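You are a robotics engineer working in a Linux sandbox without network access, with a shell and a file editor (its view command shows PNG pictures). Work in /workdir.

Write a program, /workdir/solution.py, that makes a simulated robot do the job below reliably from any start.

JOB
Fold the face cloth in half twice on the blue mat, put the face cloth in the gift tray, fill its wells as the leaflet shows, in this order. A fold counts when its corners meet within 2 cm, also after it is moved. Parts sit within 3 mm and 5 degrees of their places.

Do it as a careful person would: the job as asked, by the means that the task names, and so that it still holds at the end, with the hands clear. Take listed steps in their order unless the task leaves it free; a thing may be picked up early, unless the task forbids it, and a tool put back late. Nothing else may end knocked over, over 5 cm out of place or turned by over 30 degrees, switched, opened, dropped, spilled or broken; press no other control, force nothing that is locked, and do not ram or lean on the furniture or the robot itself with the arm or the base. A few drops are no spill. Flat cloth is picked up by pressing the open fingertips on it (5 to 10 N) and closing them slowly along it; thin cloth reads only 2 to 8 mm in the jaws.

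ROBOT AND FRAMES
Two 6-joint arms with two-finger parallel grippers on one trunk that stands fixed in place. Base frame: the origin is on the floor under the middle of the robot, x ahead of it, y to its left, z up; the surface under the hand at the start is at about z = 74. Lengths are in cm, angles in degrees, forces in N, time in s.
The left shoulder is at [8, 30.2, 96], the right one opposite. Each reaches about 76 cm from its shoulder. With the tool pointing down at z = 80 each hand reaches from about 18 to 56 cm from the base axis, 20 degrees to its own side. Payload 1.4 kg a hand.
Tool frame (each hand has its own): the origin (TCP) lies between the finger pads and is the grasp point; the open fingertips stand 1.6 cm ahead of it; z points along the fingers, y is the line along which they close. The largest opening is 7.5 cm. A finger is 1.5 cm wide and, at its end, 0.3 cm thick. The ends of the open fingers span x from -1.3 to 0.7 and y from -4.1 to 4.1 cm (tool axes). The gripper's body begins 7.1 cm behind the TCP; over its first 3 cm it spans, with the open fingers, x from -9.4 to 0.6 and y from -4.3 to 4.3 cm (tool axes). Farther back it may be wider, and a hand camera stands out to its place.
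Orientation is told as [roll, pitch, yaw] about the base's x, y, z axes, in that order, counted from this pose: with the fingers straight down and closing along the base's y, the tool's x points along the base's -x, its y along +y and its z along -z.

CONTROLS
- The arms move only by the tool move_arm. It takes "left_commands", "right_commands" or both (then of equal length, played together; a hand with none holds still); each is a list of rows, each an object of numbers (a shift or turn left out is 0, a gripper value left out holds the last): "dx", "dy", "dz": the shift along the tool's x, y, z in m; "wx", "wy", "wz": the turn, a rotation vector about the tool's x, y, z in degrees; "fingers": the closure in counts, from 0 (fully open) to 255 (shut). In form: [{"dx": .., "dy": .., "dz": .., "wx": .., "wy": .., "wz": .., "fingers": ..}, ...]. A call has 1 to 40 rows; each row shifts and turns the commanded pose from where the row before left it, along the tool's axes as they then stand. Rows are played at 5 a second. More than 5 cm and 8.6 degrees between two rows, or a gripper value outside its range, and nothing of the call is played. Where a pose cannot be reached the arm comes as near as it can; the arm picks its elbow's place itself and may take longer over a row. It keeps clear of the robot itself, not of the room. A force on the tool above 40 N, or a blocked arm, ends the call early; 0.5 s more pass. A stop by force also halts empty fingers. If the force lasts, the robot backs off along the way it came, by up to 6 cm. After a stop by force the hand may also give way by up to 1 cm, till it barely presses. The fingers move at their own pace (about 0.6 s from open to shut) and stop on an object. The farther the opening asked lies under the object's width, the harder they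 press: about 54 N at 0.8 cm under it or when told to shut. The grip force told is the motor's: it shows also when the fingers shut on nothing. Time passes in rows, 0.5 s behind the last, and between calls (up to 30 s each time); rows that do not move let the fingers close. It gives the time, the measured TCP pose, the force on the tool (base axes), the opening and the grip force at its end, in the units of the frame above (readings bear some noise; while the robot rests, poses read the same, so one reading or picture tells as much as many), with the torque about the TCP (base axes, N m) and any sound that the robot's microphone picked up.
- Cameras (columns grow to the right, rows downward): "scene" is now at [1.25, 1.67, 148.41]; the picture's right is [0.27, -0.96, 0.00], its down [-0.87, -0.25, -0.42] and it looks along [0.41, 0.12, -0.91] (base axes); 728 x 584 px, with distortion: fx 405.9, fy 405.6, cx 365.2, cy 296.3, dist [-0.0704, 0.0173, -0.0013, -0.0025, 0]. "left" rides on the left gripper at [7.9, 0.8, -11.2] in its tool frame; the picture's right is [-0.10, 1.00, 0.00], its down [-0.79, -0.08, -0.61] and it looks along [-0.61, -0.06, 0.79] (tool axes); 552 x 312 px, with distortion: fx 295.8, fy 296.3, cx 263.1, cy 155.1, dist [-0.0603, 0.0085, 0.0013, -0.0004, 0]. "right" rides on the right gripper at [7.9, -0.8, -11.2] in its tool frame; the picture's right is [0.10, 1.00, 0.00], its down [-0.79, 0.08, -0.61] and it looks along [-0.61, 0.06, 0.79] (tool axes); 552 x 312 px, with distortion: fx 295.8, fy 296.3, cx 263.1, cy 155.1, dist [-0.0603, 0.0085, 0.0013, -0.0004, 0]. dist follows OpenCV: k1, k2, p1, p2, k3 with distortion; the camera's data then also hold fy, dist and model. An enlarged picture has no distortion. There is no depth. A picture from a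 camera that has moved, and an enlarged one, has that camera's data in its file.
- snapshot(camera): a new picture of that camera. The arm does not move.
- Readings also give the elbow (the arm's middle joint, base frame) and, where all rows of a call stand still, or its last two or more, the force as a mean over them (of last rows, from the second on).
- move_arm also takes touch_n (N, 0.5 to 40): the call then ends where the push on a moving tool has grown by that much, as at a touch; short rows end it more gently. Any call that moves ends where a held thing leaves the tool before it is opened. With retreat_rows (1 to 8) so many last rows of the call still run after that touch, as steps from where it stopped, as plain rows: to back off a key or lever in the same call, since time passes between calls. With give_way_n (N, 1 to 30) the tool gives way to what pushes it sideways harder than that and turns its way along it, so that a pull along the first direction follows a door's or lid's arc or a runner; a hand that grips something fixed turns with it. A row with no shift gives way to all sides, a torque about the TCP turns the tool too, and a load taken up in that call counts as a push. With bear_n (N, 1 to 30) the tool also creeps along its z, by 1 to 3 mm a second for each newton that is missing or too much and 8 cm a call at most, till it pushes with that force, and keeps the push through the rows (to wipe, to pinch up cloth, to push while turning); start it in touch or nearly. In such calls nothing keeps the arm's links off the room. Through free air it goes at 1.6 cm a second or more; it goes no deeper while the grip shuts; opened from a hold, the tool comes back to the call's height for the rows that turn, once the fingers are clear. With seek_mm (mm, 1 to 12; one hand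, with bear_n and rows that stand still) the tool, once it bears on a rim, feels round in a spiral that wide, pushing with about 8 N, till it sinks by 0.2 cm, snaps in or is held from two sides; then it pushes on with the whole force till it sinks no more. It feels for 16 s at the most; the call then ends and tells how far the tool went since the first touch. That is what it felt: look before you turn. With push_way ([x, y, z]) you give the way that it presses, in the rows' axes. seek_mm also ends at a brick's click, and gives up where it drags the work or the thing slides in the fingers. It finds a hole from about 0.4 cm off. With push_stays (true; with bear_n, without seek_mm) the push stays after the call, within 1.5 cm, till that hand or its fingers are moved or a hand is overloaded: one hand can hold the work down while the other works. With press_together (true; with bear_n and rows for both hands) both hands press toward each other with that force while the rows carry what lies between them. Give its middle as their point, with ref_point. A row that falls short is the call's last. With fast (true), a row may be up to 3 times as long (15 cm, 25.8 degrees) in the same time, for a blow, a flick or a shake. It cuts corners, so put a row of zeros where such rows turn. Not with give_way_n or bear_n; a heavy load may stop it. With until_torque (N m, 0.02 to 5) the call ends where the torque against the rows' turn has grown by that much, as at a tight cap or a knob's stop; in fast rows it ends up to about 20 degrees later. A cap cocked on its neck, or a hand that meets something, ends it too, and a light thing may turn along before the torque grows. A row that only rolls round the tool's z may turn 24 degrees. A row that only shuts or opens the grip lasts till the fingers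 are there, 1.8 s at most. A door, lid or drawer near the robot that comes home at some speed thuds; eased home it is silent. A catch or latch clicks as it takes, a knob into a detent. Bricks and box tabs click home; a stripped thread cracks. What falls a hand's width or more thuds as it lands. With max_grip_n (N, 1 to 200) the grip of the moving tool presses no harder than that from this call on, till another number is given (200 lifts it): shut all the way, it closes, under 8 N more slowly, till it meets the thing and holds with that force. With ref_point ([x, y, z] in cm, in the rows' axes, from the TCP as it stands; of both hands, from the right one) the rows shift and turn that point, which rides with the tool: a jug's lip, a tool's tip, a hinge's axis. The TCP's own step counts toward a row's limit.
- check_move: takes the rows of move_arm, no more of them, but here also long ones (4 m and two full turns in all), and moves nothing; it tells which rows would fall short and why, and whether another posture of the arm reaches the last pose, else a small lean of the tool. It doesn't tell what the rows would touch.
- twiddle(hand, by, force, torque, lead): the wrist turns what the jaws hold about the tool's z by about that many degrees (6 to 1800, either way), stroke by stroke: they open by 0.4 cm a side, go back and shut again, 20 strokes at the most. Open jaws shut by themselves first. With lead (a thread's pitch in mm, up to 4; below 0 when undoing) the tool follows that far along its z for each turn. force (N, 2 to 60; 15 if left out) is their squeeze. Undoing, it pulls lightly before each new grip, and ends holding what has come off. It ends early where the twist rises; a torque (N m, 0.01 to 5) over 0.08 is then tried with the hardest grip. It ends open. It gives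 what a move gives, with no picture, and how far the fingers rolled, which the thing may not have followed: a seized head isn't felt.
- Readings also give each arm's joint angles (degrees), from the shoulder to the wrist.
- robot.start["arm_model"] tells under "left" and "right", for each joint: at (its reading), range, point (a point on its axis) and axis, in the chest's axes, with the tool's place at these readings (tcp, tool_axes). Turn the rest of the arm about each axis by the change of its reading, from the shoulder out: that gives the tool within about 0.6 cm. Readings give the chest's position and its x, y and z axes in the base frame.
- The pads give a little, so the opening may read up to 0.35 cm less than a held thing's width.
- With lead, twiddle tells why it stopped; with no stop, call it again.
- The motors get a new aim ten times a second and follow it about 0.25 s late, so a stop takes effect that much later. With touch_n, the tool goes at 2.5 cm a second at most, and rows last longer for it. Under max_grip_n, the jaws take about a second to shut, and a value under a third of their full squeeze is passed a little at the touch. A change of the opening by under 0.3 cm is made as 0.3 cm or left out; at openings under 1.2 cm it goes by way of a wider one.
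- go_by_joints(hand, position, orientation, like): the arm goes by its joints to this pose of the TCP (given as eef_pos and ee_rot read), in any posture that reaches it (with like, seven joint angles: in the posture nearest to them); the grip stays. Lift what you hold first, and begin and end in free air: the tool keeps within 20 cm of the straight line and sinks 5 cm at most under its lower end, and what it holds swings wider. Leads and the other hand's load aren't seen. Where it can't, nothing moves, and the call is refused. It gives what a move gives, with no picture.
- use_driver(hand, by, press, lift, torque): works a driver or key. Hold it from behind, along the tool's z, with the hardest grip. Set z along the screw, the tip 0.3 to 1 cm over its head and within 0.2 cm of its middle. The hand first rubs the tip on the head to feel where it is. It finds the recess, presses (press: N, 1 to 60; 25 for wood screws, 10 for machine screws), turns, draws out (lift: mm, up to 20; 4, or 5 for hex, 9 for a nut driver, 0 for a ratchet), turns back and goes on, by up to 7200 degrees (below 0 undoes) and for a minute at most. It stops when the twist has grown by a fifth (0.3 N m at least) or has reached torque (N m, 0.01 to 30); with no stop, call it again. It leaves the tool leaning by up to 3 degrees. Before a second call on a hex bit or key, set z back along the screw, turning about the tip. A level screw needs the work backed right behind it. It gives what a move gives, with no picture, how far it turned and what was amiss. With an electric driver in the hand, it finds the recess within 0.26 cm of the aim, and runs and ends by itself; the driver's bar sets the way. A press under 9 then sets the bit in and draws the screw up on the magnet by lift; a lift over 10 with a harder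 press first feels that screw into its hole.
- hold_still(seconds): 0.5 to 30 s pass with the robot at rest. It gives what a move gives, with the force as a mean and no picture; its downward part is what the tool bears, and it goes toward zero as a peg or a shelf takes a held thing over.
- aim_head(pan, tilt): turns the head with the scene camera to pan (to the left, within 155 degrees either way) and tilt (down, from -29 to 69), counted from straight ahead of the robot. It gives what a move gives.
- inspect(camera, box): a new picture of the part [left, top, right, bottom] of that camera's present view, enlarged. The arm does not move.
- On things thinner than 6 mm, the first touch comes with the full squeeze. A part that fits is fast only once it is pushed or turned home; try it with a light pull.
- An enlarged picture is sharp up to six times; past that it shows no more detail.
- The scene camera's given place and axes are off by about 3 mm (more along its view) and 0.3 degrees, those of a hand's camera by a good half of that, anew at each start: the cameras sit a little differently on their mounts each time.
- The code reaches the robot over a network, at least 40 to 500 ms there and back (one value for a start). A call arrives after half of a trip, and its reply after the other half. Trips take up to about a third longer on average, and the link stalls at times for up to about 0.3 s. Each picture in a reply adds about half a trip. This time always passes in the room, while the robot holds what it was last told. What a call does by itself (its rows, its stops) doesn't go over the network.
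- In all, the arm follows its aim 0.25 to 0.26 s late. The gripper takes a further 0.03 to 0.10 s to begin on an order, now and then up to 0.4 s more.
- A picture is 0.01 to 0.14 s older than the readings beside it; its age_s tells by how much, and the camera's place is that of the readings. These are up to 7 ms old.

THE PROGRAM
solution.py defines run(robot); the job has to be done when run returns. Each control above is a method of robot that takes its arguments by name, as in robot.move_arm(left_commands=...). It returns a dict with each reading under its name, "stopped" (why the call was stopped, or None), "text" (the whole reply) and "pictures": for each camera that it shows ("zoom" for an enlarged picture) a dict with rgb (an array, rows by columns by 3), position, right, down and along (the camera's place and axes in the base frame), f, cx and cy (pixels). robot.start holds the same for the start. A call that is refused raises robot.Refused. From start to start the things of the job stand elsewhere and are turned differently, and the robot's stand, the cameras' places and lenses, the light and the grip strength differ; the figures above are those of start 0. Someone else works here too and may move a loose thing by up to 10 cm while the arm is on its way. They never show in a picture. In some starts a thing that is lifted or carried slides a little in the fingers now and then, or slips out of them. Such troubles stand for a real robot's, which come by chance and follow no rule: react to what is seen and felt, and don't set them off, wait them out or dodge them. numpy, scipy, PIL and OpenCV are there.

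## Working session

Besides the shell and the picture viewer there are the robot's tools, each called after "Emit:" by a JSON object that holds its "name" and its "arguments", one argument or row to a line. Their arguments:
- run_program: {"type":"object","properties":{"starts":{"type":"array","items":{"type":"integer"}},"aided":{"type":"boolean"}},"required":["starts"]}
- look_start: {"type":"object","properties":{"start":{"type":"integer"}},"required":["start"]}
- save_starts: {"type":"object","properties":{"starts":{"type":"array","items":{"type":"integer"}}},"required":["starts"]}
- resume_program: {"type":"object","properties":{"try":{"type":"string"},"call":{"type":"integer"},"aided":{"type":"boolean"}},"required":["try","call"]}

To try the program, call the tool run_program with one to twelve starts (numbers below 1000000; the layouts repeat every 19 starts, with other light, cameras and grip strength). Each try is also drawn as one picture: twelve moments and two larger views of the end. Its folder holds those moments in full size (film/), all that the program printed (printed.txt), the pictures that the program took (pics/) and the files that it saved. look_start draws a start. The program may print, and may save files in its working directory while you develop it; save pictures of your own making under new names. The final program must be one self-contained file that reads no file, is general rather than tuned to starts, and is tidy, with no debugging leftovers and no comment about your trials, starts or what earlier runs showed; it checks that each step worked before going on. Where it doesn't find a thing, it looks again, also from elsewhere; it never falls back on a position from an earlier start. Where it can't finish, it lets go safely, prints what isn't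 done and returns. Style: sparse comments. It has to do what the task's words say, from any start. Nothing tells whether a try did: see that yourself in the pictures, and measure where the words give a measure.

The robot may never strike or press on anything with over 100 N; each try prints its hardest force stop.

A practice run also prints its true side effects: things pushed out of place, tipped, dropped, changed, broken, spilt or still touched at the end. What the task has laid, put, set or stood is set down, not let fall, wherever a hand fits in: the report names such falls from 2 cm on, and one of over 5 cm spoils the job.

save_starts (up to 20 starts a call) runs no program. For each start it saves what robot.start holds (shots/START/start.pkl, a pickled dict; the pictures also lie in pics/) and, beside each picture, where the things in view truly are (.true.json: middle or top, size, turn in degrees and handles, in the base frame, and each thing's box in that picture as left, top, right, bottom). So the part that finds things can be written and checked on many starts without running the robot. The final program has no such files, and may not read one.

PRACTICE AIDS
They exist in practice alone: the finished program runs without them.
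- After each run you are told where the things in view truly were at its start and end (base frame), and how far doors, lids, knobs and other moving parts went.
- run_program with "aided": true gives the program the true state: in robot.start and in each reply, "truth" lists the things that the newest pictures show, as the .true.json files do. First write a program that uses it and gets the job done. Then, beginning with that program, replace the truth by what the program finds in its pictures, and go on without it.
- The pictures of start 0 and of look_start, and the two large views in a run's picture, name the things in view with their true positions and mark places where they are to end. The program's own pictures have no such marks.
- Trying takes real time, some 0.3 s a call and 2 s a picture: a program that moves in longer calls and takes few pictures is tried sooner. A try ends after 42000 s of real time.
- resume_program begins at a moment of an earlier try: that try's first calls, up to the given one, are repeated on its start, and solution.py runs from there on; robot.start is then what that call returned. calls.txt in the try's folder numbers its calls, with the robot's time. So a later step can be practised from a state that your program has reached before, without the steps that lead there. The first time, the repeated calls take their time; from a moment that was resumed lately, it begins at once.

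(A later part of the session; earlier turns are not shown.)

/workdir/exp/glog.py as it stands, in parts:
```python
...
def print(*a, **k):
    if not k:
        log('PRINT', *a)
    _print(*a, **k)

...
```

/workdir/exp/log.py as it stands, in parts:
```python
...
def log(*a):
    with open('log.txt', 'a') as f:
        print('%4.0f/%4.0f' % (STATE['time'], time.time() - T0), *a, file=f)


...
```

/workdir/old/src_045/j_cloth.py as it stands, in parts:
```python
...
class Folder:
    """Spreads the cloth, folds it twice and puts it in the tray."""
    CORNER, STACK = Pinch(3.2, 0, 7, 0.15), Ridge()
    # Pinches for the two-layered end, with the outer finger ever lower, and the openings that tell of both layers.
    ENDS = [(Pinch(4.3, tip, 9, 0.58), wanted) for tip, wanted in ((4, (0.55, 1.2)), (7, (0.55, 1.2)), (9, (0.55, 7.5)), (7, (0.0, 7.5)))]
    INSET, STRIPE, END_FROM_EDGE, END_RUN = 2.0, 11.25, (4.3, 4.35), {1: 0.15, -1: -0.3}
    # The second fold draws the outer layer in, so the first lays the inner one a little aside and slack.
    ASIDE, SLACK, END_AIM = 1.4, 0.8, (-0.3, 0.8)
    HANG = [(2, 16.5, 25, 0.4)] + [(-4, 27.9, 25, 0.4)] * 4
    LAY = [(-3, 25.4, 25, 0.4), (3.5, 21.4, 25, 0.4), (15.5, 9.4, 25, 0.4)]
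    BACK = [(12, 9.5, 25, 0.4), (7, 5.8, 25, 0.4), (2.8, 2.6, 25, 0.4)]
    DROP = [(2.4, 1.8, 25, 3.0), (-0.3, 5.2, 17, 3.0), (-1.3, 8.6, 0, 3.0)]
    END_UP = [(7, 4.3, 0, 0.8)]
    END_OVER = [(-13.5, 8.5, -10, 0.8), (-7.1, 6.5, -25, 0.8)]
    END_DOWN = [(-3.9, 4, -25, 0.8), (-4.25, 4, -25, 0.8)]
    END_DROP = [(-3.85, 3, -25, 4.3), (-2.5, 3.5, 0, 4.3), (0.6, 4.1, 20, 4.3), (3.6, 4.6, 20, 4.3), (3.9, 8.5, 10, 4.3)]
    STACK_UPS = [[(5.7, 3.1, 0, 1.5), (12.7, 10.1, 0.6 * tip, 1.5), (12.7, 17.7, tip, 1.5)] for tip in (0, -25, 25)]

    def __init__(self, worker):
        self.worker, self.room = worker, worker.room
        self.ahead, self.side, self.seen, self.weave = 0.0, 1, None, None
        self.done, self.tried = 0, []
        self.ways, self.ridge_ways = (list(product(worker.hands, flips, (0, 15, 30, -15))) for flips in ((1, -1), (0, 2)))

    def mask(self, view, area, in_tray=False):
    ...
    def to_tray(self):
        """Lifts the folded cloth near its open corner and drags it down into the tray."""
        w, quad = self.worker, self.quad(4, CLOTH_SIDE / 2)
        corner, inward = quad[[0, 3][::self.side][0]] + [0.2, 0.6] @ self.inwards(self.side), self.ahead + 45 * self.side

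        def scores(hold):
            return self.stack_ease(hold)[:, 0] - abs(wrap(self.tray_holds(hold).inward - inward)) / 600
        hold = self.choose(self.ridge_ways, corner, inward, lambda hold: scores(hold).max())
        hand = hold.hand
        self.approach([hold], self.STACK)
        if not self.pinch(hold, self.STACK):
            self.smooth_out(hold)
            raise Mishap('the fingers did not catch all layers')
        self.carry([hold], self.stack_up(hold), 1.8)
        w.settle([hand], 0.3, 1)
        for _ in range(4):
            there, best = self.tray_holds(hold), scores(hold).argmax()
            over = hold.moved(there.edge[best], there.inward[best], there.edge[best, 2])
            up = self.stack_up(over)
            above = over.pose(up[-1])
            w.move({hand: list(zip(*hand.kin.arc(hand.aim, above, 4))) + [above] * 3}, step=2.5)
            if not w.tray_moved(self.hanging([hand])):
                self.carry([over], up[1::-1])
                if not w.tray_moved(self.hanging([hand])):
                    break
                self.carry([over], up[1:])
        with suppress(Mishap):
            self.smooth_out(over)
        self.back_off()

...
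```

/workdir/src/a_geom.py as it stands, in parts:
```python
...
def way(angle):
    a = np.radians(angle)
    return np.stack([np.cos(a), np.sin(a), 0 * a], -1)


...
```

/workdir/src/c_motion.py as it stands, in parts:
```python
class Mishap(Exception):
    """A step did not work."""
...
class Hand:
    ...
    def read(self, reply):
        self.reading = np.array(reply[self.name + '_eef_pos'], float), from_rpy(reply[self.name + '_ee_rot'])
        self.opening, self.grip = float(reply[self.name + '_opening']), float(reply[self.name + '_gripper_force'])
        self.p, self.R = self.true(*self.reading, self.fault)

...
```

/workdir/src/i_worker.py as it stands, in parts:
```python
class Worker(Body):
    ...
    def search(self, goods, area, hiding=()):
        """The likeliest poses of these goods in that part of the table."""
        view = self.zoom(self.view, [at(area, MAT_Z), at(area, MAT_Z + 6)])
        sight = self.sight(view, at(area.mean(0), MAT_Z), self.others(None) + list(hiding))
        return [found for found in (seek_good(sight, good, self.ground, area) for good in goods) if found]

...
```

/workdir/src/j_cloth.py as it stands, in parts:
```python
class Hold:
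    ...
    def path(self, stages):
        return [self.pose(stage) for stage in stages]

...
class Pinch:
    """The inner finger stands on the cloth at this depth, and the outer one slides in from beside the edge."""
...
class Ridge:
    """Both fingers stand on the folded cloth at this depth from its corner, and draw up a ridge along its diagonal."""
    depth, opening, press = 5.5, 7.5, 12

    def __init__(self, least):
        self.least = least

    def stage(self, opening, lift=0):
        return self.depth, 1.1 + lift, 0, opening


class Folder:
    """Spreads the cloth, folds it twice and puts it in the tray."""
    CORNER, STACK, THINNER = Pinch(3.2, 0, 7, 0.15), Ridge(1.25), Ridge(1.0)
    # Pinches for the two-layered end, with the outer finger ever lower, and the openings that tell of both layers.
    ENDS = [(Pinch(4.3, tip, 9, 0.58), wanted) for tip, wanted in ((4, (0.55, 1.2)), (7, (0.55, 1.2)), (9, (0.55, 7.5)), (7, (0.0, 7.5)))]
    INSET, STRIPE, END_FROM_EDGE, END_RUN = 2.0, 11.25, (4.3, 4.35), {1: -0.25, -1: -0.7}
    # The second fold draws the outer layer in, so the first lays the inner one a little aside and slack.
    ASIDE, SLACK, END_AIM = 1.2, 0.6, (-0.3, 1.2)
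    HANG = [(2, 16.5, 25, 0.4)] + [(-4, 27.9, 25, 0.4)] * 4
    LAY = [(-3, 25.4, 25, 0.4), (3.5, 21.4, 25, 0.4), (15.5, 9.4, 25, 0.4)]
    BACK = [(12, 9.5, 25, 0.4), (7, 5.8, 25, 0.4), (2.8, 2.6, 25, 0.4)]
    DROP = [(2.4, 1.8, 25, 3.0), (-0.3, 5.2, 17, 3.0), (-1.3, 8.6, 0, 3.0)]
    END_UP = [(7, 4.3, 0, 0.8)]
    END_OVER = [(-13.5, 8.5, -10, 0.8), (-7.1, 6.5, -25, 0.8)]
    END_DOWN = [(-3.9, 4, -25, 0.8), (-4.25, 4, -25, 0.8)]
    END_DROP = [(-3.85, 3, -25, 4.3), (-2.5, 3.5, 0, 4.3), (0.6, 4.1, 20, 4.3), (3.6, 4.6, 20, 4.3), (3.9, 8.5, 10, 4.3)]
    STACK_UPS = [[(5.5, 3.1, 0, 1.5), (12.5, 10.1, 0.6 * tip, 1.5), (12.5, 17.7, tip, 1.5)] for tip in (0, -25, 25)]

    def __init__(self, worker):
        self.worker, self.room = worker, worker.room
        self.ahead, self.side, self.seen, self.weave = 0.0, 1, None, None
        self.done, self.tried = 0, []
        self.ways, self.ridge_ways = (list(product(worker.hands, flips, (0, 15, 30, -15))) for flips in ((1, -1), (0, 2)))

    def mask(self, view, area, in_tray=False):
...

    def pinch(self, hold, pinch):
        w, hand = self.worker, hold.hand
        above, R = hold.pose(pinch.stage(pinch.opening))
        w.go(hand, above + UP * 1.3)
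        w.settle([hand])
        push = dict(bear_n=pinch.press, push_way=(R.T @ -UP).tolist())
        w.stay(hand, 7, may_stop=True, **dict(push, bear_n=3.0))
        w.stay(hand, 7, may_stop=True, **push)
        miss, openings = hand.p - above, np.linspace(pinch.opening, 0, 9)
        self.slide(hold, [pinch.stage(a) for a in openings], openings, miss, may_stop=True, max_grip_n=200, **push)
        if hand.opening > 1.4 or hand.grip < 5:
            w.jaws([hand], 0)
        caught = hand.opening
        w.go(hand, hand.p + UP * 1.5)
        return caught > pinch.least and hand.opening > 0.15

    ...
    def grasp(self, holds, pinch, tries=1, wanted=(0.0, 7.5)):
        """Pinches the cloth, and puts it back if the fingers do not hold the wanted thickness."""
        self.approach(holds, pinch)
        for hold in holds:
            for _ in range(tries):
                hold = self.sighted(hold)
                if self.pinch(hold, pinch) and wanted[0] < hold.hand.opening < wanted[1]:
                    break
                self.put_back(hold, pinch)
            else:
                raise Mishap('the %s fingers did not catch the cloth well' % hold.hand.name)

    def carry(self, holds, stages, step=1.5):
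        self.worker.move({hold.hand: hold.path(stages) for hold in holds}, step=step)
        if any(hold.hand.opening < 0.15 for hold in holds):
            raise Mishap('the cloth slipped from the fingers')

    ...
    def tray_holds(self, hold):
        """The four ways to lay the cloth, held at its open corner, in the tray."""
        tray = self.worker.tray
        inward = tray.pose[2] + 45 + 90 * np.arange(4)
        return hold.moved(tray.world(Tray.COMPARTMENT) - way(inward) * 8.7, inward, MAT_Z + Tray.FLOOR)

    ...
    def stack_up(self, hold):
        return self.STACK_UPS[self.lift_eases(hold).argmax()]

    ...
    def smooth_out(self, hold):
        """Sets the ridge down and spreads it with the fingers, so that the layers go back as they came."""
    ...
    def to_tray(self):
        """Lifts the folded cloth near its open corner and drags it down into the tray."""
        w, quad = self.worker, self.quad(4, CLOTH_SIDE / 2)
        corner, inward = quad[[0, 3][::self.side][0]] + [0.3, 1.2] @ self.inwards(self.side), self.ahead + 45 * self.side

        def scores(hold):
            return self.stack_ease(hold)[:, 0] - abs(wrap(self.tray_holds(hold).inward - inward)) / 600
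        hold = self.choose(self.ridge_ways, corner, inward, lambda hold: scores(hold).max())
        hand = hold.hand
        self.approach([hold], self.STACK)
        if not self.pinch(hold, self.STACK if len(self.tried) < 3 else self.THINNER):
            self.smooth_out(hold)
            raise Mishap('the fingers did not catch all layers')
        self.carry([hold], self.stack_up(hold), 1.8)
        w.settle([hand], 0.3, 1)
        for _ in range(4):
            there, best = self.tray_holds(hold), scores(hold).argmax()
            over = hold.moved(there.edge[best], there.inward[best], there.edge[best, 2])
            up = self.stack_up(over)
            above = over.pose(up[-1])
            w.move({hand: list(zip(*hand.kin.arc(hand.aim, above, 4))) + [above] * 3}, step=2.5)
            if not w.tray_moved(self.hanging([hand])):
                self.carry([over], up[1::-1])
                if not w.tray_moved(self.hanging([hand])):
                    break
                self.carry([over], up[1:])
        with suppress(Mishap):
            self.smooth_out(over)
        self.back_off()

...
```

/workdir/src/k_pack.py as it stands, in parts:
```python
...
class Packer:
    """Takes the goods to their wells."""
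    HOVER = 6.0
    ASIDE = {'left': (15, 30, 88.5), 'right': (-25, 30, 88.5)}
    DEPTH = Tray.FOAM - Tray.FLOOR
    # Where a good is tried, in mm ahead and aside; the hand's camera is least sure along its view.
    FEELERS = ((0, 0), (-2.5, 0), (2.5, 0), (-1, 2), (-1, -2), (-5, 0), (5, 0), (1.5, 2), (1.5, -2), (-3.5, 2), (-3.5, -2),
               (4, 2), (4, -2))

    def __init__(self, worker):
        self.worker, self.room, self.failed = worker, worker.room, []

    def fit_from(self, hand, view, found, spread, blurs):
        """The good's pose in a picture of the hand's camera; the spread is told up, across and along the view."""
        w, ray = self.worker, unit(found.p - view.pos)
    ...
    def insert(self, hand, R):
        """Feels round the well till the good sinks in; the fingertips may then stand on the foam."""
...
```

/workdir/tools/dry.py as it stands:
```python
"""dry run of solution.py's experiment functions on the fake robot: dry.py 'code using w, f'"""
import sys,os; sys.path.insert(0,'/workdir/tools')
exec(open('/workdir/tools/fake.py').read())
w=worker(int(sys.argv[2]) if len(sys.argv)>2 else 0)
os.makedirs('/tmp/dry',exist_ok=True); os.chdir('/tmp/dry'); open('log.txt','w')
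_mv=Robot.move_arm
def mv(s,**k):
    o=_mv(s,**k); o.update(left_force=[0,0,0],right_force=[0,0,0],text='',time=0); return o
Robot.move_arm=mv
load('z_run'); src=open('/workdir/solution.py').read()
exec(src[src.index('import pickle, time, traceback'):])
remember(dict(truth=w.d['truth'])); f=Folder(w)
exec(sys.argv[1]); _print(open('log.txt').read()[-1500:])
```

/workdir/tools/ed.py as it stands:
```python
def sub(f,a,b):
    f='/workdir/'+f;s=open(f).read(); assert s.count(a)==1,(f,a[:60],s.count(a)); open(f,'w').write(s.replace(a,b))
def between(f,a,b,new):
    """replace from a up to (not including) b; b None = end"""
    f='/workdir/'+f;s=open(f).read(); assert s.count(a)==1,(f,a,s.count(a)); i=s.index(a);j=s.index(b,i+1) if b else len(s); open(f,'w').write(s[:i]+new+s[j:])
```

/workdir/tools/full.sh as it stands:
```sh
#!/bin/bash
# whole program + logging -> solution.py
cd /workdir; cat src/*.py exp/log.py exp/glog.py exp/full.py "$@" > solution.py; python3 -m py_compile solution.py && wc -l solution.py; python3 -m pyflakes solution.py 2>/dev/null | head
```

```bash
cd /workdir; python3 - <<'E'
import sys; sys.path.insert(0,'tools')
from ed import *
f='src/j_cloth.py'
sub(f,'''    depth, opening, press = 5.5, 7.5, 12

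    def __init__(self, least):
        self.least = least

''','''    depth, opening, press = 5.7, 7.5, 9

''')
sub(f,"CORNER, STACK, THINNER = Pinch(3.2, 0, 7, 0.15), Ridge(1.25), Ridge(1.0)","CORNER, STACK = Pinch(3.2, 0, 7, 0.15), Ridge()")
sub(f,"{1: -0.25, -1: -0.7}","{1: -0.05, -1: -0.5}")
sub(f,"ASIDE, SLACK, END_AIM = 1.2, 0.6, (-0.3, 1.2)","ASIDE, SLACK, END_AIM = 1.35, 0.8, (-0.3, 1.0)")
sub(f,"[[(5.5, 3.1, 0, 1.5), (12.5, 10.1, 0.6 * tip, 1.5), (12.5, 17.7, tip, 1.5)]","[[(5.7, 3.1, 0, 1.5), (12.7, 10.1, 0.6 * tip, 1.5), (12.7, 17.7, tip, 1.5)]")
sub(f,"way(inward) * 8.7, inward","way(inward) * 9.2, inward")
sub(f,"+ [0.3, 1.2] @ self.inwards","+ [0.2, 0.6] @ self.inwards")
sub(f,'''    def pinch(self, hold, pinch):
''','''    def pinch(self, hold, pinch):
        """Presses, shuts the fingers and lifts them a little; gives the thickness that they have caught."""
''')
sub(f,"return caught > pinch.least and hand.opening > 0.15","return caught * (hand.opening > 0.15)")
sub(f,"if self.pinch(hold, pinch) and wanted[0]","if self.pinch(hold, pinch) > pinch.least and wanted[0]")
between(f,"        if not self.pinch(hold, self.STACK if","        self.carry([hold], self.stack_up(hold), 1.8)",'''        for least in np.array([1.4, 1.36, 1.33]) - 0.08 * len(self.tried):
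            if self.pinch(hold, self.STACK) > least:
                break
            self.smooth_out(hold)
        else:
            raise Mishap('the fingers did not catch all layers')
''')
f='src/k_pack.py'
between(f,"    FEELERS = ","\n    def __init__(self, worker):",'''    FEELERS = ((1, 0), (-1.5, 0), (3.5, 0), (1, 2), (1, -2), (-1.5, 2), (-1.5, -2), (3.5, 2), (3.5, -2), (-4, 0), (6, 0), (0, 0), (2, 0))
''')
E
python3 - <<'E'
import re,glob,numpy as np
# where the cloth landed relative to the compartment centre, along the diagonal toward the open corner
for r in sorted(glob.glob('/workdir/data/r04[56]_*')):
    L=open(r+'/log.txt').read()
    l=[x for x in L.split('\n') if '== to_tray' in x][-1]
    c=np.array(eval(re.search(r'\[\[[-\d.,\[\]]+\]\]',l)[0]))
    w=[x for x in L[:L.index(l)].split('\n') if 'wood Tray' in x and float(x.split()[-1])>.6][-1]
    t=np.array(re.search(r'\[([-\d. ]+)\]',w)[1].split(),float);a=np.radians(t[2]);M=np.array([[np.cos(a),np.sin(a)],[-np.sin(a),np.cos(a)]])
    print(r[-7:],np.round((c[:,:2]-t[:2])@M.T+[6.5,0],1).tolist())
E
sed -i 's/^Folder.STACK.least=0;/_pn=Folder.pinch;Folder.pinch=lambda s,h,p:_pn(s,h,p)+1;/' tools/dry1.txt; tools/full.sh; timeout 500 python3 tools/dry.py "$(cat tools/dry1.txt)" 0 2>&1 | tail -2 | cut -c1-100
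```

```text
045_418 [[-7.0, -6.2], [-7.3, -6.0], [-7.1, -7.2], [-7.4, -7.1]]
045_419 [[-6.8, -5.8], [-7.2, -5.4], [-7.0, -6.1], [-7.0, -7.3]]
045_421 [[-7.8, -6.7], [-7.6, -6.3], [-8.0, -6.8], [-8.2, -7.1]]
045_422 [[-7.3, -6.6], [-7.3, -6.3], [-7.2, -7.3], [-8.1, -6.8]]
045_424 [[-7.4, -6.3], [-7.6, -6.6], [-7.6, -7.4], [-7.4, -7.5]]
045_426 [[-7.9, -7.4], [-7.6, -6.8], [-7.3, -8.0], [-8.2, -7.7]]
045_429 [[7.3, -8.7], [6.4, -8.8], [7.4, -8.7], [8.5, -8.5]]
045_431 [[-9.7, -6.4], [-2.3, -1.1], [-5.6, -10.1], [-8.9, -6.9]]
045_432 [[-7.6, -6.4], [-7.4, -6.6], [-7.5, -7.1], [-8.1, -7.9]]
045_434 [[6.7, -8.4], [6.1, -6.9], [6.6, -8.2], [7.9, -8.0]]
045_435 [[6.7, -7.4], [5.8, -7.5], [7.3, -6.7], [7.3, -7.6]]
045_436 [[-5.5, 7.8], [-6.0, 7.5], [-6.5, 7.3], [-6.5, 8.1]]
046_437 [[5.5, -7.2], [4.8, -6.0], [6.9, -6.5], [6.5, -6.7]]
046_438 [[-6.7, -6.5], [-7.0, -6.3], [-6.6, -7.8], [-6.6, -7.8]]
046_439 [[5.6, -6.1], [5.5, -7.1], [7.0, -6.1], [5.5, -6.5]]
046_440 [[-4.8, -6.8], [-6.5, -6.2], [-6.8, -7.0], [-5.6, -7.7]]
046_441 [[-6.8, -5.9], [-1.6, -7.5], [-6.2, -7.4], [-6.4, -6.7]]
046_442 [[-6.2, -6.2], [-5.9, -6.7], [-6.6, -7.2], [-6.3, -6.4]]
046_443 [[-7.3, -4.9], [-2.6, -7.6], [-7.0, -5.8], [-6.5, -7.2]]
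046_444 [[-7.0, -6.6], [-7.9, -4.9], [-7.0, -7.5], [-7.1, -7.7]]
046_445 [[-6.8, -7.0], [-6.8, -7.1], [-6.5, -8.4], [-6.9, -8.2]]
046_446 [[-6.0, 6.3], [-5.3, 7.2], [-7.0, 6.9], [-6.9, 6.5]]
046_447 [[-6.5, -5.5], [-6.2, -5.4], [-5.5, -7.1], [-6.2, -6.8]]
046_448 [[6.4, -4.9], [-4.5, 0.0], [8.0, -5.5], [7.9, -5.1]]
2602 solution.py
   0/  21 == to_tray [[46.9,34.5,74.4],[40.1,27.3,74.3],[44.8,13.0,74.3],[54.4,34.1,74.4]] o0.34 t79
```

```bash
cd /workdir; sed -i 's/way(inward) \* 9.2, inward/way(inward) * 9.6, inward/' src/j_cloth.py; tools/full.sh
```

```text
2602 solution.py
```

Emit:
{"name": "run_program", "arguments": {
  "starts": [449,450,451,452,453,454,455,459,460,462,463,467],
  "aided": true
}}

```text
start 449: the program ran to its end; ended at 701 s after 360 calls; force stops 0; side effects: none; picture: runs/047_start449/film.png
truly, at the start (base frame, cm): face cloth middle [40.4, 30.4, 76.3], its own corners [[40.1, 38.1, 74.3], [35.7, 29.2, 74.3], [44.3, 16.9, 74.3], [46.4, 39.0, 74.5]], 31% lying open; blue mat top [62.2, 32.0, 74.0], turned 90.0 degrees; gift tray top [36.2, 0.3, 74.5], turned 95.0 degrees; gift tray middle [42.7, 0.8, 75.4], turned -85.0 degrees; bath oil bottle middle [53.3, 60.9, 78.7], turned 32.0 degrees; balm tin middle [53.8, 47.2, 75.4], turned -156.0 degrees; bath fizzer middle [31.9, 69.5, 76.1], turned -31.0 degrees; lilac soap middle [45.7, 70.8, 77.2], turned 24.0 degrees; nail brush middle [40.9, 48.1, 75.7], turned -12.0 degrees; goods board middle [47.0, 66.5, 74.4], turned -83.0 degrees
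truly, at the end (base frame, cm): face cloth middle [36.2, 0.0, 75.8], its own corners [[30.3, -5.6, 76.9], [30.9, -6.8, 74.8], [30.2, -7.7, 75.3], [30.3, -7.1, 76.2]], 26% lying open; blue mat top [62.2, 32.0, 74.0], turned 90.0 degrees; gift tray top [36.4, 0.2, 74.5], turned 95.0 degrees; gift tray middle [42.9, 0.7, 75.4], turned -85.0 degrees; bath oil bottle middle [55.2, 8.0, 78.3], turned -26.0 degrees; balm tin middle [55.7, 2.0, 75.9], turned 175.0 degrees; bath fizzer middle [55.9, -4.3, 76.1], turned -36.0 degrees; lilac soap middle [49.1, 6.1, 76.8], turned -86.0 degrees; nail brush middle [50.0, -3.4, 76.2], turned -85.0 degrees; teal t-shirt middle [47.2, -69.0, 76.2], its own corners (two of the hem, then the upper outer ends) [[42.1, -71.3, 74.3], [47.6, -68.4, 74.2], [50.4, -75.2, 74.1], [42.8, -57.5, 74.1]], the middle of its top edge [51.7, -65.5, 74.2], 22% lying open
The cloth is folded and in the tray, and the wells are filled.

start 450: the program ran to its end; ended at 775 s after 432 calls; force stops 0; side effects: none; picture: runs/047_start450/film.png
truly, at the start (base frame, cm): face cloth middle [38.1, 2.6, 76.1], its own corners [[40.6, 9.7, 74.6], [32.6, 3.9, 74.3], [35.4, -9.6, 77.2], [47.4, 8.7, 74.4]], 33% lying open; blue mat top [52.2, 12.0, 74.0], turned 90.0 degrees; gift tray top [28.7, -19.6, 74.5], turned 88.0 degrees; gift tray middle [35.2, -19.8, 75.4], turned -92.0 degrees; bath oil bottle middle [29.7, 30.3, 75.6], turned -2.0 degrees; balm tin middle [32.9, 27.0, 75.4], turned -143.0 degrees; bath fizzer middle [44.6, 52.6, 76.5], turned 172.0 degrees; lilac soap middle [15.5, 55.6, 75.2], turned -86.0 degrees; nail brush middle [42.6, 45.2, 76.6], turned 162.0 degrees; goods board middle [33.0, 45.3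, 74.4], turned -94.0 degrees; gift set leaflet middle [68.5, 20.8, 87.3], turned -80.0 degrees
truly, at the end (base frame, cm): face cloth middle [28.2, -19.8, 75.9], its own corners [[22.0, -26.1, 76.6], [21.6, -25.9, 74.8], [22.0, -26.8, 75.3], [21.1, -26.3, 75.9]], 25% lying open; blue mat top [52.2, 12.0, 74.0], turned 90.0 degrees; gift tray top [28.8, -19.7, 74.5], turned 88.0 degrees; gift tray middle [35.3, -19.9, 75.4], turned -92.0 degrees; bath oil bottle middle [48.2, -14.0, 78.3], turned -46.0 degrees; balm tin middle [48.2, -20.0, 75.9], turned 81.0 degrees; bath fizzer middle [47.8, -26.3, 76.1], turned -145.0 degrees; lilac soap middle [42.2, -15.3, 76.8], turned -92.0 degrees; nail brush middle [41.9, -24.6, 76.2], turned 88.0 degrees
The cloth is folded and in the tray, and the wells are filled.

start 451: the program ran to its end; ended at 744 s after 414 calls; force stops 0; side effects: none; picture: runs/047_start451/film.png
truly, at the start (base frame, cm): face cloth middle [40.7, 14.9, 76.1], its own corners [[43.8, 22.1, 74.5], [35.3, 16.6, 74.3], [37.4, 1.2, 74.3], [50.3, 19.6, 74.4]], 34% lying open; blue mat top [52.2, 17.0, 74.0], turned 90.0 degrees; gift tray top [29.1, -18.8, 74.5], turned 90.0 degrees; gift tray middle [35.6, -18.7, 75.4], turned -90.0 degrees; bath oil bottle middle [36.1, 50.4, 78.7], turned -37.0 degrees; balm tin middle [38.4, 34.9, 75.9], turned 85.0 degrees; bath fizzer middle [31.2, 57.5, 76.5], turned -31.0 degrees; lilac soap middle [43.5, 58.6, 75.2], turned -30.0 degrees; nail brush middle [25.9, 37.6, 76.3], turned 70.0 degrees; goods board middle [34.7, 47.5, 74.4], turned -106.0 degrees
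truly, at the end (base frame, cm): face cloth middle [28.7, -19.1, 75.9], its own corners [[22.2, -25.0, 76.8], [24.3, -25.1, 74.8], [22.0, -25.3, 75.5], [22.3, -26.1, 76.3]], 25% lying open; blue mat top [52.2, 17.0, 74.0], turned 90.0 degrees; gift tray top [29.1, -18.8, 74.5], turned 90.0 degrees; gift tray middle [35.6, -18.7, 75.4], turned -90.0 degrees; bath oil bottle middle [48.2, -12.4, 78.3], turned -82.0 degrees; balm tin middle [48.2, -18.5, 75.9], turned 9.0 degrees; bath fizzer middle [48.4, -24.7, 76.1], turned -1.0 degrees; lilac soap middle [42.2, -13.9, 76.8], turned -89.0 degrees; nail brush middle [42.3, -23.3, 76.2], turned 90.0 degrees
Trying again, as the left fingers did not catch the cloth well.
The cloth is folded and in the tray, and the wells are filled.

start 452: the program ran to its end; ended at 658 s after 380 calls; force stops 0; side effects: none; picture: runs/047_start452/film.png
truly, at the start (base frame, cm): face cloth middle [32.1, 27.2, 76.2], its own corners [[36.8, 32.5, 74.6], [27.0, 29.7, 74.3], [26.6, 14.2, 74.3], [42.4, 30.4, 74.4]], 33% lying open; blue mat top [52.2, 27.0, 74.0], turned 90.0 degrees; gift tray top [30.3, -6.2, 74.5], turned 88.0 degrees; gift tray middle [36.8, -6.4, 75.4], turned -92.0 degrees; bath oil bottle middle [43.2, 43.3, 77.8], turned 32.0 degrees; balm tin middle [24.0, 53.2, 76.3], turned -88.0 degrees; bath fizzer middle [26.1, 66.4, 76.5], turned 53.0 degrees; lilac soap middle [45.6, 62.4, 77.2], turned 78.0 degrees; nail brush middle [38.9, 51.6, 76.6], turned -37.0 degrees; goods board middle [32.9, 58.5, 74.4], turned -88.0 degrees; gift set leaflet middle [71.3, 32.3, 87.3], turned -72.0 degrees
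truly, at the end (base frame, cm): face cloth middle [29.9, -6.8, 75.8], its own corners [[22.8, -12.1, 76.5], [23.4, -12.2, 74.8], [23.6, -13.5, 75.2], [22.8, -13.6, 75.8]], 26% lying open; blue mat top [52.2, 27.0, 74.0], turned 90.0 degrees; gift tray top [30.3, -6.3, 74.5], turned 88.0 degrees; gift tray middle [36.7, -6.5, 75.4], turned -92.0 degrees; bath oil bottle middle [49.8, -0.8, 78.3], turned 1.0 degrees; balm tin middle [49.6, -6.8, 75.9], turned -135.0 degrees; bath fizzer middle [49.3, -13.2, 76.1], turned 8.0 degrees; lilac soap middle [43.5, -2.0, 76.8], turned -91.0 degrees; nail brush middle [43.1, -11.4, 76.2], turned -93.0 degrees; teal t-shirt middle [37.2, -74.0, 76.2], its own corners (two of the hem, then the upper outer ends) [[32.1, -76.3, 74.3], [37.6, -73.4, 74.2], [40.4, -80.2, 74.1], [32.8, -62.5, 74.1]], the middle of its top edge [41.7, -70.5, 74.2], 22% lying open
Trying again, as the left fingers did not catch the cloth well.
Trying again, as the tray is not where it was.
The cloth is folded and in the tray, and the wells are filled.

start 453: the program ran to its end; ended at 1012 s after 518 calls; force stops 0; side effects: none; picture: runs/047_start453/film.png
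truly, at the start (base frame, cm): face cloth middle [34.6, 18.7, 76.3], its own corners [[35.7, 26.1, 74.6], [29.8, 18.2, 74.3], [36.5, 4.6, 74.3], [41.8, 26.3, 74.4]], 31% lying open; blue mat top [52.2, 17.0, 74.0], turned 90.0 degrees; gift tray top [26.8, -15.3, 74.5], turned 94.0 degrees; gift tray middle [33.3, -14.8, 75.4], turned -86.0 degrees; bath oil bottle middle [36.0, 32.6, 77.8], turned -102.0 degrees; balm tin middle [28.2, 32.9, 75.4], turned -1.0 degrees; bath fizzer middle [18.6, 51.9, 76.5], turned 138.0 degrees; lilac soap middle [26.0, 55.2, 77.2], turned 159.0 degrees; nail brush middle [43.2, 37.1, 76.3], turned -54.0 degrees; goods board middle [31.5, 48.8, 74.4], turned -90.0 degrees
truly, at the end (base frame, cm): face cloth middle [26.3, -15.1, 75.9], its own corners [[20.0, -21.3, 76.9], [20.6, -21.5, 74.8], [20.0, -22.3, 75.4], [20.2, -22.4, 76.5]], 26% lying open; blue mat top [52.2, 17.0, 74.0], turned 90.0 degrees; gift tray top [26.6, -14.4, 74.5], turned 93.0 degrees; gift tray middle [33.1, -14.1, 75.4], turned -87.0 degrees; bath oil bottle middle [45.5, -7.2, 78.3], turned -147.0 degrees; balm tin middle [45.8, -13.1, 75.9], turned -109.0 degrees; bath fizzer middle [46.0, -19.4, 76.1], turned 88.0 degrees; lilac soap middle [39.4, -8.8, 76.8], turned -87.0 degrees; nail brush middle [39.9, -18.3, 76.2], turned -88.0 degrees
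Trying again, as the brush does not sit in its well.
Trying again, as the brush does not sit in its well.
Trying again, as the brush does not sit in its well.
Trying again, as the brush is held too low.
The cloth is folded and in the tray, and the wells are filled.

start 454: the program ran to its end; ended at 609 s after 325 calls; force stops 0; side effects: none; picture: runs/047_start454/film.png
truly, at the start (base frame, cm): face cloth middle [36.9, 30.5, 76.2], its own corners [[37.7, 38.3, 74.3], [31.8, 30.2, 74.3], [37.8, 16.3, 74.3], [45.7, 37.4, 74.4]], 33% lying open; blue mat top [52.2, 27.0, 74.0], turned 90.0 degrees; gift tray top [26.8, -3.8, 74.5], turned 77.0 degrees; gift tray middle [33.2, -5.3, 75.4], turned -103.0 degrees; bath oil bottle middle [28.2, 43.5, 77.8], turned -31.0 degrees; balm tin middle [37.8, 44.8, 75.4], turned -28.0 degrees; bath fizzer middle [25.2, 70.7, 76.1], turned -118.0 degrees; lilac soap middle [35.9, 64.0, 77.2], turned -123.0 degrees; nail brush middle [33.9, 54.8, 76.6], turned 46.0 degrees; goods board middle [33.0, 60.0, 74.4], turned -90.0 degrees
truly, at the end (base frame, cm): face cloth middle [27.1, -4.7, 75.9], its own corners [[30.8, -12.4, 76.4], [31.1, -13.0, 74.8], [32.5, -12.7, 75.5], [32.3, -12.2, 76.0]], 27% lying open; blue mat top [52.2, 27.0, 74.0], turned 90.0 degrees; gift tray top [26.8, -3.8, 74.5], turned 77.0 degrees; gift tray middle [33.2, -5.3, 75.4], turned -103.0 degrees; bath oil bottle middle [47.1, -2.1, 78.3], turned -120.0 degrees; balm tin middle [45.7, -8.2, 75.9], turned -73.0 degrees; bath fizzer middle [44.0, -14.3, 76.1], turned -177.0 degrees; lilac soap middle [40.8, -2.1, 76.8], turned 77.0 degrees; nail brush middle [38.5, -11.4, 76.2], turned -104.0 degrees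; teal t-shirt middle [37.2, -74.0, 76.2], its own corners (two of the hem, then the upper outer ends) [[32.1, -76.3, 74.3], [37.6, -73.4, 74.2], [40.4, -80.2, 74.1], [32.8, -62.5, 74.1]], the middle of its top edge [41.7, -70.5, 74.2], 22% lying open
The cloth is folded and in the tray, and the wells are filled.

start 455: the program ran to its end; ended at 935 s after 607 calls; force stops 0; side effects: none; picture: runs/047_start455/film.png
truly, at the start (base frame, cm): face cloth middle [42.5, 12.4, 76.4], its own corners [[42.9, 20.1, 74.4], [38.2, 11.6, 74.3], [45.6, -1.2, 74.3], [49.3, 20.3, 74.4]], 31% lying open; blue mat top [52.2, 17.0, 74.0], turned 90.0 degrees; gift tray top [29.3, -10.7, 74.5], turned 77.0 degrees; gift tray middle [35.6, -12.1, 75.4], turned -103.0 degrees; bath oil bottle middle [40.2, 32.9, 77.8], turned -117.0 degrees; balm tin middle [43.2, 39.1, 75.9], turned 92.0 degrees; bath fizzer middle [18.3, 55.4, 76.1], turned 65.0 degrees; lilac soap middle [47.5, 58.2, 77.0], turned -136.0 degrees; nail brush middle [36.6, 49.2, 76.6], turned 7.0 degrees; goods board middle [33.0, 50.0, 74.4], turned -90.0 degrees
truly, at the end (base frame, cm): face cloth middle [23.3, -24.4, 76.3], its own corners [[21.3, -15.7, 78.0], [18.8, -17.0, 74.8], [20.0, -15.4, 76.4], [20.4, -15.8, 77.5]], 24% lying open; blue mat top [52.2, 17.0, 74.0], turned 90.0 degrees; gift tray top [24.7, -24.6, 74.5], turned 68.0 degrees; gift tray middle [30.8, -27.0, 75.4], turned -112.0 degrees; bath oil bottle middle [45.0, -26.1, 78.3], turned -171.0 degrees; balm tin middle [42.7, -31.6, 75.9], turned 81.0 degrees; bath fizzer middle [40.1, -37.4, 76.1], turned 83.0 degrees; lilac soap middle [47.5, 58.2, 77.0], turned -136.0 degrees; nail brush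 middle [35.0, -33.7, 76.2], turned 67.0 degrees
Trying again, as the tray is not where it was.
Trying again, as the brush does not sit in its well.
Trying again, as the brush is out of reach.
Trying again, as the brush is out of reach.
Trying again, as the brush is out of reach.
Trying again, as the brush is out of reach.
Trying again, as the brush is not where it was.
Trying again, as the fingers did not close on the brush.
Trying again, as the brush is out of reach.
Trying again, as the brush is out of reach.
Trying again, as the brush is out of reach.
Trying again, as the brush is out of reach.
Stopped, as the brush is not where it was. Not done: brush into its well, soap into its well.

start 459: the program ran to its end; ended at 664 s after 381 calls; force stops 0; side effects: none; picture: runs/047_start459/film.png
truly, at the start (base frame, cm): face cloth middle [38.0, 17.7, 76.2], its own corners [[41.5, 24.7, 74.3], [33.3, 19.3, 74.3], [34.2, 3.9, 74.3], [48.1, 21.7, 74.5]], 33% lying open; blue mat top [52.2, 17.0, 74.0], turned 90.0 degrees; gift tray top [31.8, -14.4, 74.5], turned 75.0 degrees; gift tray middle [38.1, -16.0, 75.4], turned -105.0 degrees; bath oil bottle middle [28.8, 32.2, 77.8], turned -138.0 degrees; balm tin middle [24.7, 39.6, 76.0], turned 166.0 degrees; bath fizzer middle [33.1, 61.0, 76.1], turned 176.0 degrees; lilac soap middle [45.6, 55.7, 77.2], turned -45.0 degrees; nail brush middle [37.7, 32.6, 75.7], turned -44.0 degrees; goods board middle [33.0, 50.0, 74.4], turned -90.0 degrees
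truly, at the end (base frame, cm): face cloth middle [31.7, -14.8, 75.8], its own corners [[23.7, -18.5, 76.7], [23.4, -18.2, 74.9], [23.6, -20.0, 75.5], [23.6, -19.0, 76.1]], 27% lying open; blue mat top [52.2, 17.0, 74.0], turned 90.0 degrees; gift tray top [31.8, -14.4, 74.5], turned 75.0 degrees; gift tray middle [38.1, -16.0, 75.4], turned -105.0 degrees; bath oil bottle middle [52.0, -13.2, 78.3], turned -154.0 degrees; balm tin middle [50.6, -19.1, 75.9], turned 153.0 degrees; bath fizzer middle [48.8, -25.2, 76.1], turned 115.0 degrees; lilac soap middle [45.8, -13.2, 76.8], turned -105.0 degrees; nail brush middle [43.4, -22.2, 76.2], turned -105.0 degrees
The cloth is folded and in the tray, and the wells are filled.

start 460: the program ran to its end; ended at 698 s after 365 calls; force stops 0; side effects: none; picture: runs/047_start460/film.png
truly, at the start (base frame, cm): face cloth middle [38.9, 7.5, 76.0], its own corners [[41.4, 14.5, 74.3], [33.5, 8.8, 74.3], [36.0, -6.7, 74.3], [49.2, 13.2, 74.4]], 35% lying open; blue mat top [52.2, 12.0, 74.0], turned 90.0 degrees; gift tray top [28.5, -19.0, 74.5], turned 98.0 degrees; gift tray middle [35.0, -18.1, 75.4], turned -82.0 degrees; bath oil bottle middle [27.9, 30.5, 77.8], turned 175.0 degrees; balm tin middle [36.3, 29.6, 75.4], turned -171.0 degrees; bath fizzer middle [40.6, 51.4, 76.5], turned -91.0 degrees; lilac soap middle [27.6, 53.6, 77.2], turned -163.0 degrees; nail brush middle [34.5, 36.7, 76.6], turned 157.0 degrees; goods board middle [35.8, 45.2, 74.4], turned -90.0 degrees
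truly, at the end (base frame, cm): face cloth middle [28.3, -19.5, 76.0], its own corners [[22.7, -26.7, 76.5], [23.4, -26.5, 74.8], [24.2, -27.5, 75.3], [22.7, -27.2, 75.8]], 25% lying open; blue mat top [52.2, 12.0, 74.0], turned 90.0 degrees; gift tray top [28.7, -19.0, 74.5], turned 98.0 degrees; gift tray middle [35.1, -18.1, 75.4], turned -82.0 degrees; bath oil bottle middle [46.9, -10.2, 78.3], turned 54.0 degrees; balm tin middle [47.5, -16.3, 75.9], turned 86.0 degrees; bath fizzer middle [48.5, -22.4, 76.1], turned 165.0 degrees; lilac soap middle [41.1, -12.5, 76.8], turned 98.0 degrees; nail brush middle [42.3, -21.8, 76.2], turned 97.0 degrees
The cloth is folded and in the tray, and the wells are filled.

start 462: the program ran to its end; ended at 684 s after 388 calls; force stops 0; side effects: none; picture: runs/047_start462/film.png
truly, at the start (base frame, cm): face cloth middle [38.9, 13.5, 76.2], its own corners [[39.0, 21.3, 74.7], [33.6, 13.0, 74.3], [41.7, -0.3, 74.3], [46.5, 21.3, 74.5]], 33% lying open; blue mat top [52.2, 12.0, 74.0], turned 90.0 degrees; gift tray top [30.9, -19.9, 74.5], turned 79.0 degrees; gift tray middle [37.2, -21.2, 75.4], turned -101.0 degrees; bath oil bottle middle [32.7, 29.2, 77.8], turned 142.0 degrees; balm tin middle [43.2, 27.7, 75.4], turned -120.0 degrees; bath fizzer middle [25.2, 49.8, 76.5], turned -57.0 degrees; lilac soap middle [39.6, 54.0, 77.2], turned -158.0 degrees; nail brush middle [43.1, 45.7, 76.6], turned 8.0 degrees; goods board middle [37.8, 46.6, 74.4], turned -83.0 degrees
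truly, at the end (base frame, cm): face cloth middle [29.8, -19.8, 75.7], its own corners [[22.2, -24.1, 76.5], [22.3, -24.1, 74.8], [22.3, -25.4, 75.3], [21.8, -25.2, 76.1]], 26% lying open; blue mat top [52.2, 12.0, 74.0], turned 90.0 degrees; gift tray top [30.9, -19.9, 74.5], turned 79.0 degrees; gift tray middle [37.3, -21.2, 75.4], turned -101.0 degrees; bath oil bottle middle [51.1, -17.6, 78.3], turned 83.0 degrees; balm tin middle [49.9, -23.6, 75.9], turned -119.0 degrees; bath fizzer middle [48.5, -29.5, 76.1], turned -26.0 degrees; lilac soap middle [44.8, -17.8, 76.8], turned 79.0 degrees; nail brush middle [42.8, -27.0, 76.2], turned 79.0 degrees
Trying again, as the left fingers did not catch the cloth well.
The cloth is folded and in the tray, and the wells are filled.

start 463: the program ran to its end; ended at 641 s after 376 calls; force stops 0; side effects: none; picture: runs/047_start463/film.png
truly, at the start (base frame, cm): face cloth middle [35.1, 10.2, 76.2], its own corners [[35.1, 17.6, 74.3], [30.1, 9.0, 74.3], [39.6, -3.3, 74.3], [41.7, 18.8, 74.4]], 33% lying open; blue mat top [52.2, 17.0, 74.0], turned 90.0 degrees; gift tray top [29.7, -16.2, 74.5], turned 91.0 degrees; gift tray middle [36.2, -16.1, 75.4], turned -89.0 degrees; bath oil bottle middle [37.0, 46.6, 78.7], turned 50.0 degrees; balm tin middle [39.7, 32.8, 75.4], turned -127.0 degrees; bath fizzer middle [46.6, 59.9, 76.1], turned 124.0 degrees; lilac soap middle [38.8, 58.1, 77.2], turned -35.0 degrees; nail brush middle [29.2, 39.3, 76.4], turned 116.0 degrees; goods board middle [35.3, 49.9, 74.4], turned -94.0 degrees
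truly, at the end (base frame, cm): face cloth middle [29.0, -16.3, 75.7], its own corners [[22.0, -21.8, 76.5], [22.3, -22.1, 74.8], [22.7, -23.1, 75.4], [22.3, -23.2, 76.0]], 26% lying open; blue mat top [52.2, 17.0, 74.0], turned 90.0 degrees; gift tray top [29.7, -16.2, 74.5], turned 91.0 degrees; gift tray middle [36.2, -16.1, 75.4], turned -89.0 degrees; bath oil bottle middle [48.9, -9.8, 78.3], turned 6.0 degrees; balm tin middle [49.0, -16.0, 75.9], turned -157.0 degrees; bath fizzer middle [49.0, -22.1, 76.1], turned 78.0 degrees; lilac soap middle [42.9, -11.3, 76.8], turned -89.0 degrees; nail brush middle [42.9, -20.8, 76.2], turned 91.0 degrees
The cloth is folded and in the tray, and the wells are filled.

start 467: the program ran to its end; ended at 1050 s after 575 calls; force stops 0; side effects: none; picture: runs/047_start467/film.png
truly, at the start (base frame, cm): face cloth middle [38.2, 19.2, 76.2], its own corners [[37.5, 26.8, 74.3], [33.0, 17.9, 74.3], [42.8, 5.6, 74.3], [44.3, 28.1, 74.5]], 33% lying open; blue mat top [52.2, 17.0, 74.0], turned 90.0 degrees; gift tray top [26.0, -17.1, 74.5], turned 87.0 degrees; gift tray middle [32.5, -17.3, 75.4], turned -93.0 degrees; bath oil bottle middle [44.3, 44.1, 78.7], turned -103.0 degrees; balm tin middle [29.5, 42.0, 76.3], turned 19.0 degrees; bath fizzer middle [22.0, 57.6, 76.5], turned 40.0 degrees; lilac soap middle [44.4, 57.4, 77.2], turned 151.0 degrees; nail brush middle [44.8, 32.7, 75.7], turned 145.0 degrees; goods board middle [32.7, 49.1, 74.4], turned -88.0 degrees
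truly, at the end (base frame, cm): face cloth middle [26.0, -18.5, 76.2], its own corners [[32.4, -24.9, 75.9], [26.5, -25.4, 74.8], [33.0, -25.0, 74.8], [32.6, -24.9, 75.3]], 24% lying open; blue mat top [52.2, 17.0, 74.0], turned 90.0 degrees; gift tray top [26.5, -17.2, 74.5], turned 87.0 degrees; gift tray middle [33.0, -17.5, 75.4], turned -93.0 degrees; bath oil bottle middle [46.1, -12.0, 78.3], turned -145.0 degrees; balm tin middle [45.8, -18.0, 75.9], turned -11.0 degrees; bath fizzer middle [45.4, -24.1, 76.1], turned 85.0 degrees; lilac soap middle [44.4, 57.4, 77.2], turned 151.0 degrees; nail brush middle [44.8, 32.7, 75.7], turned 145.0 degrees
Trying again, as the brush is not where it was.
Trying again, as the brush is not where it was.
Trying again, as the brush is not where it was.
Trying again, as the brush is not where it was.
Trying again, as the brush is not where it was.
Trying again, as the brush is not where it was.
Trying again, as the brush is not where it was.
Trying again, as the brush is not where it was.
Trying again, as the brush is out of reach.
Trying again, as the brush is not to be seen.
Trying again, as the brush is not to be seen.
Trying again, as the brush is out of reach.
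Trying again, as the brush is not where it was.
Stopped, as the brush is not to be seen. Not done: brush into its well, soap into its well.
```

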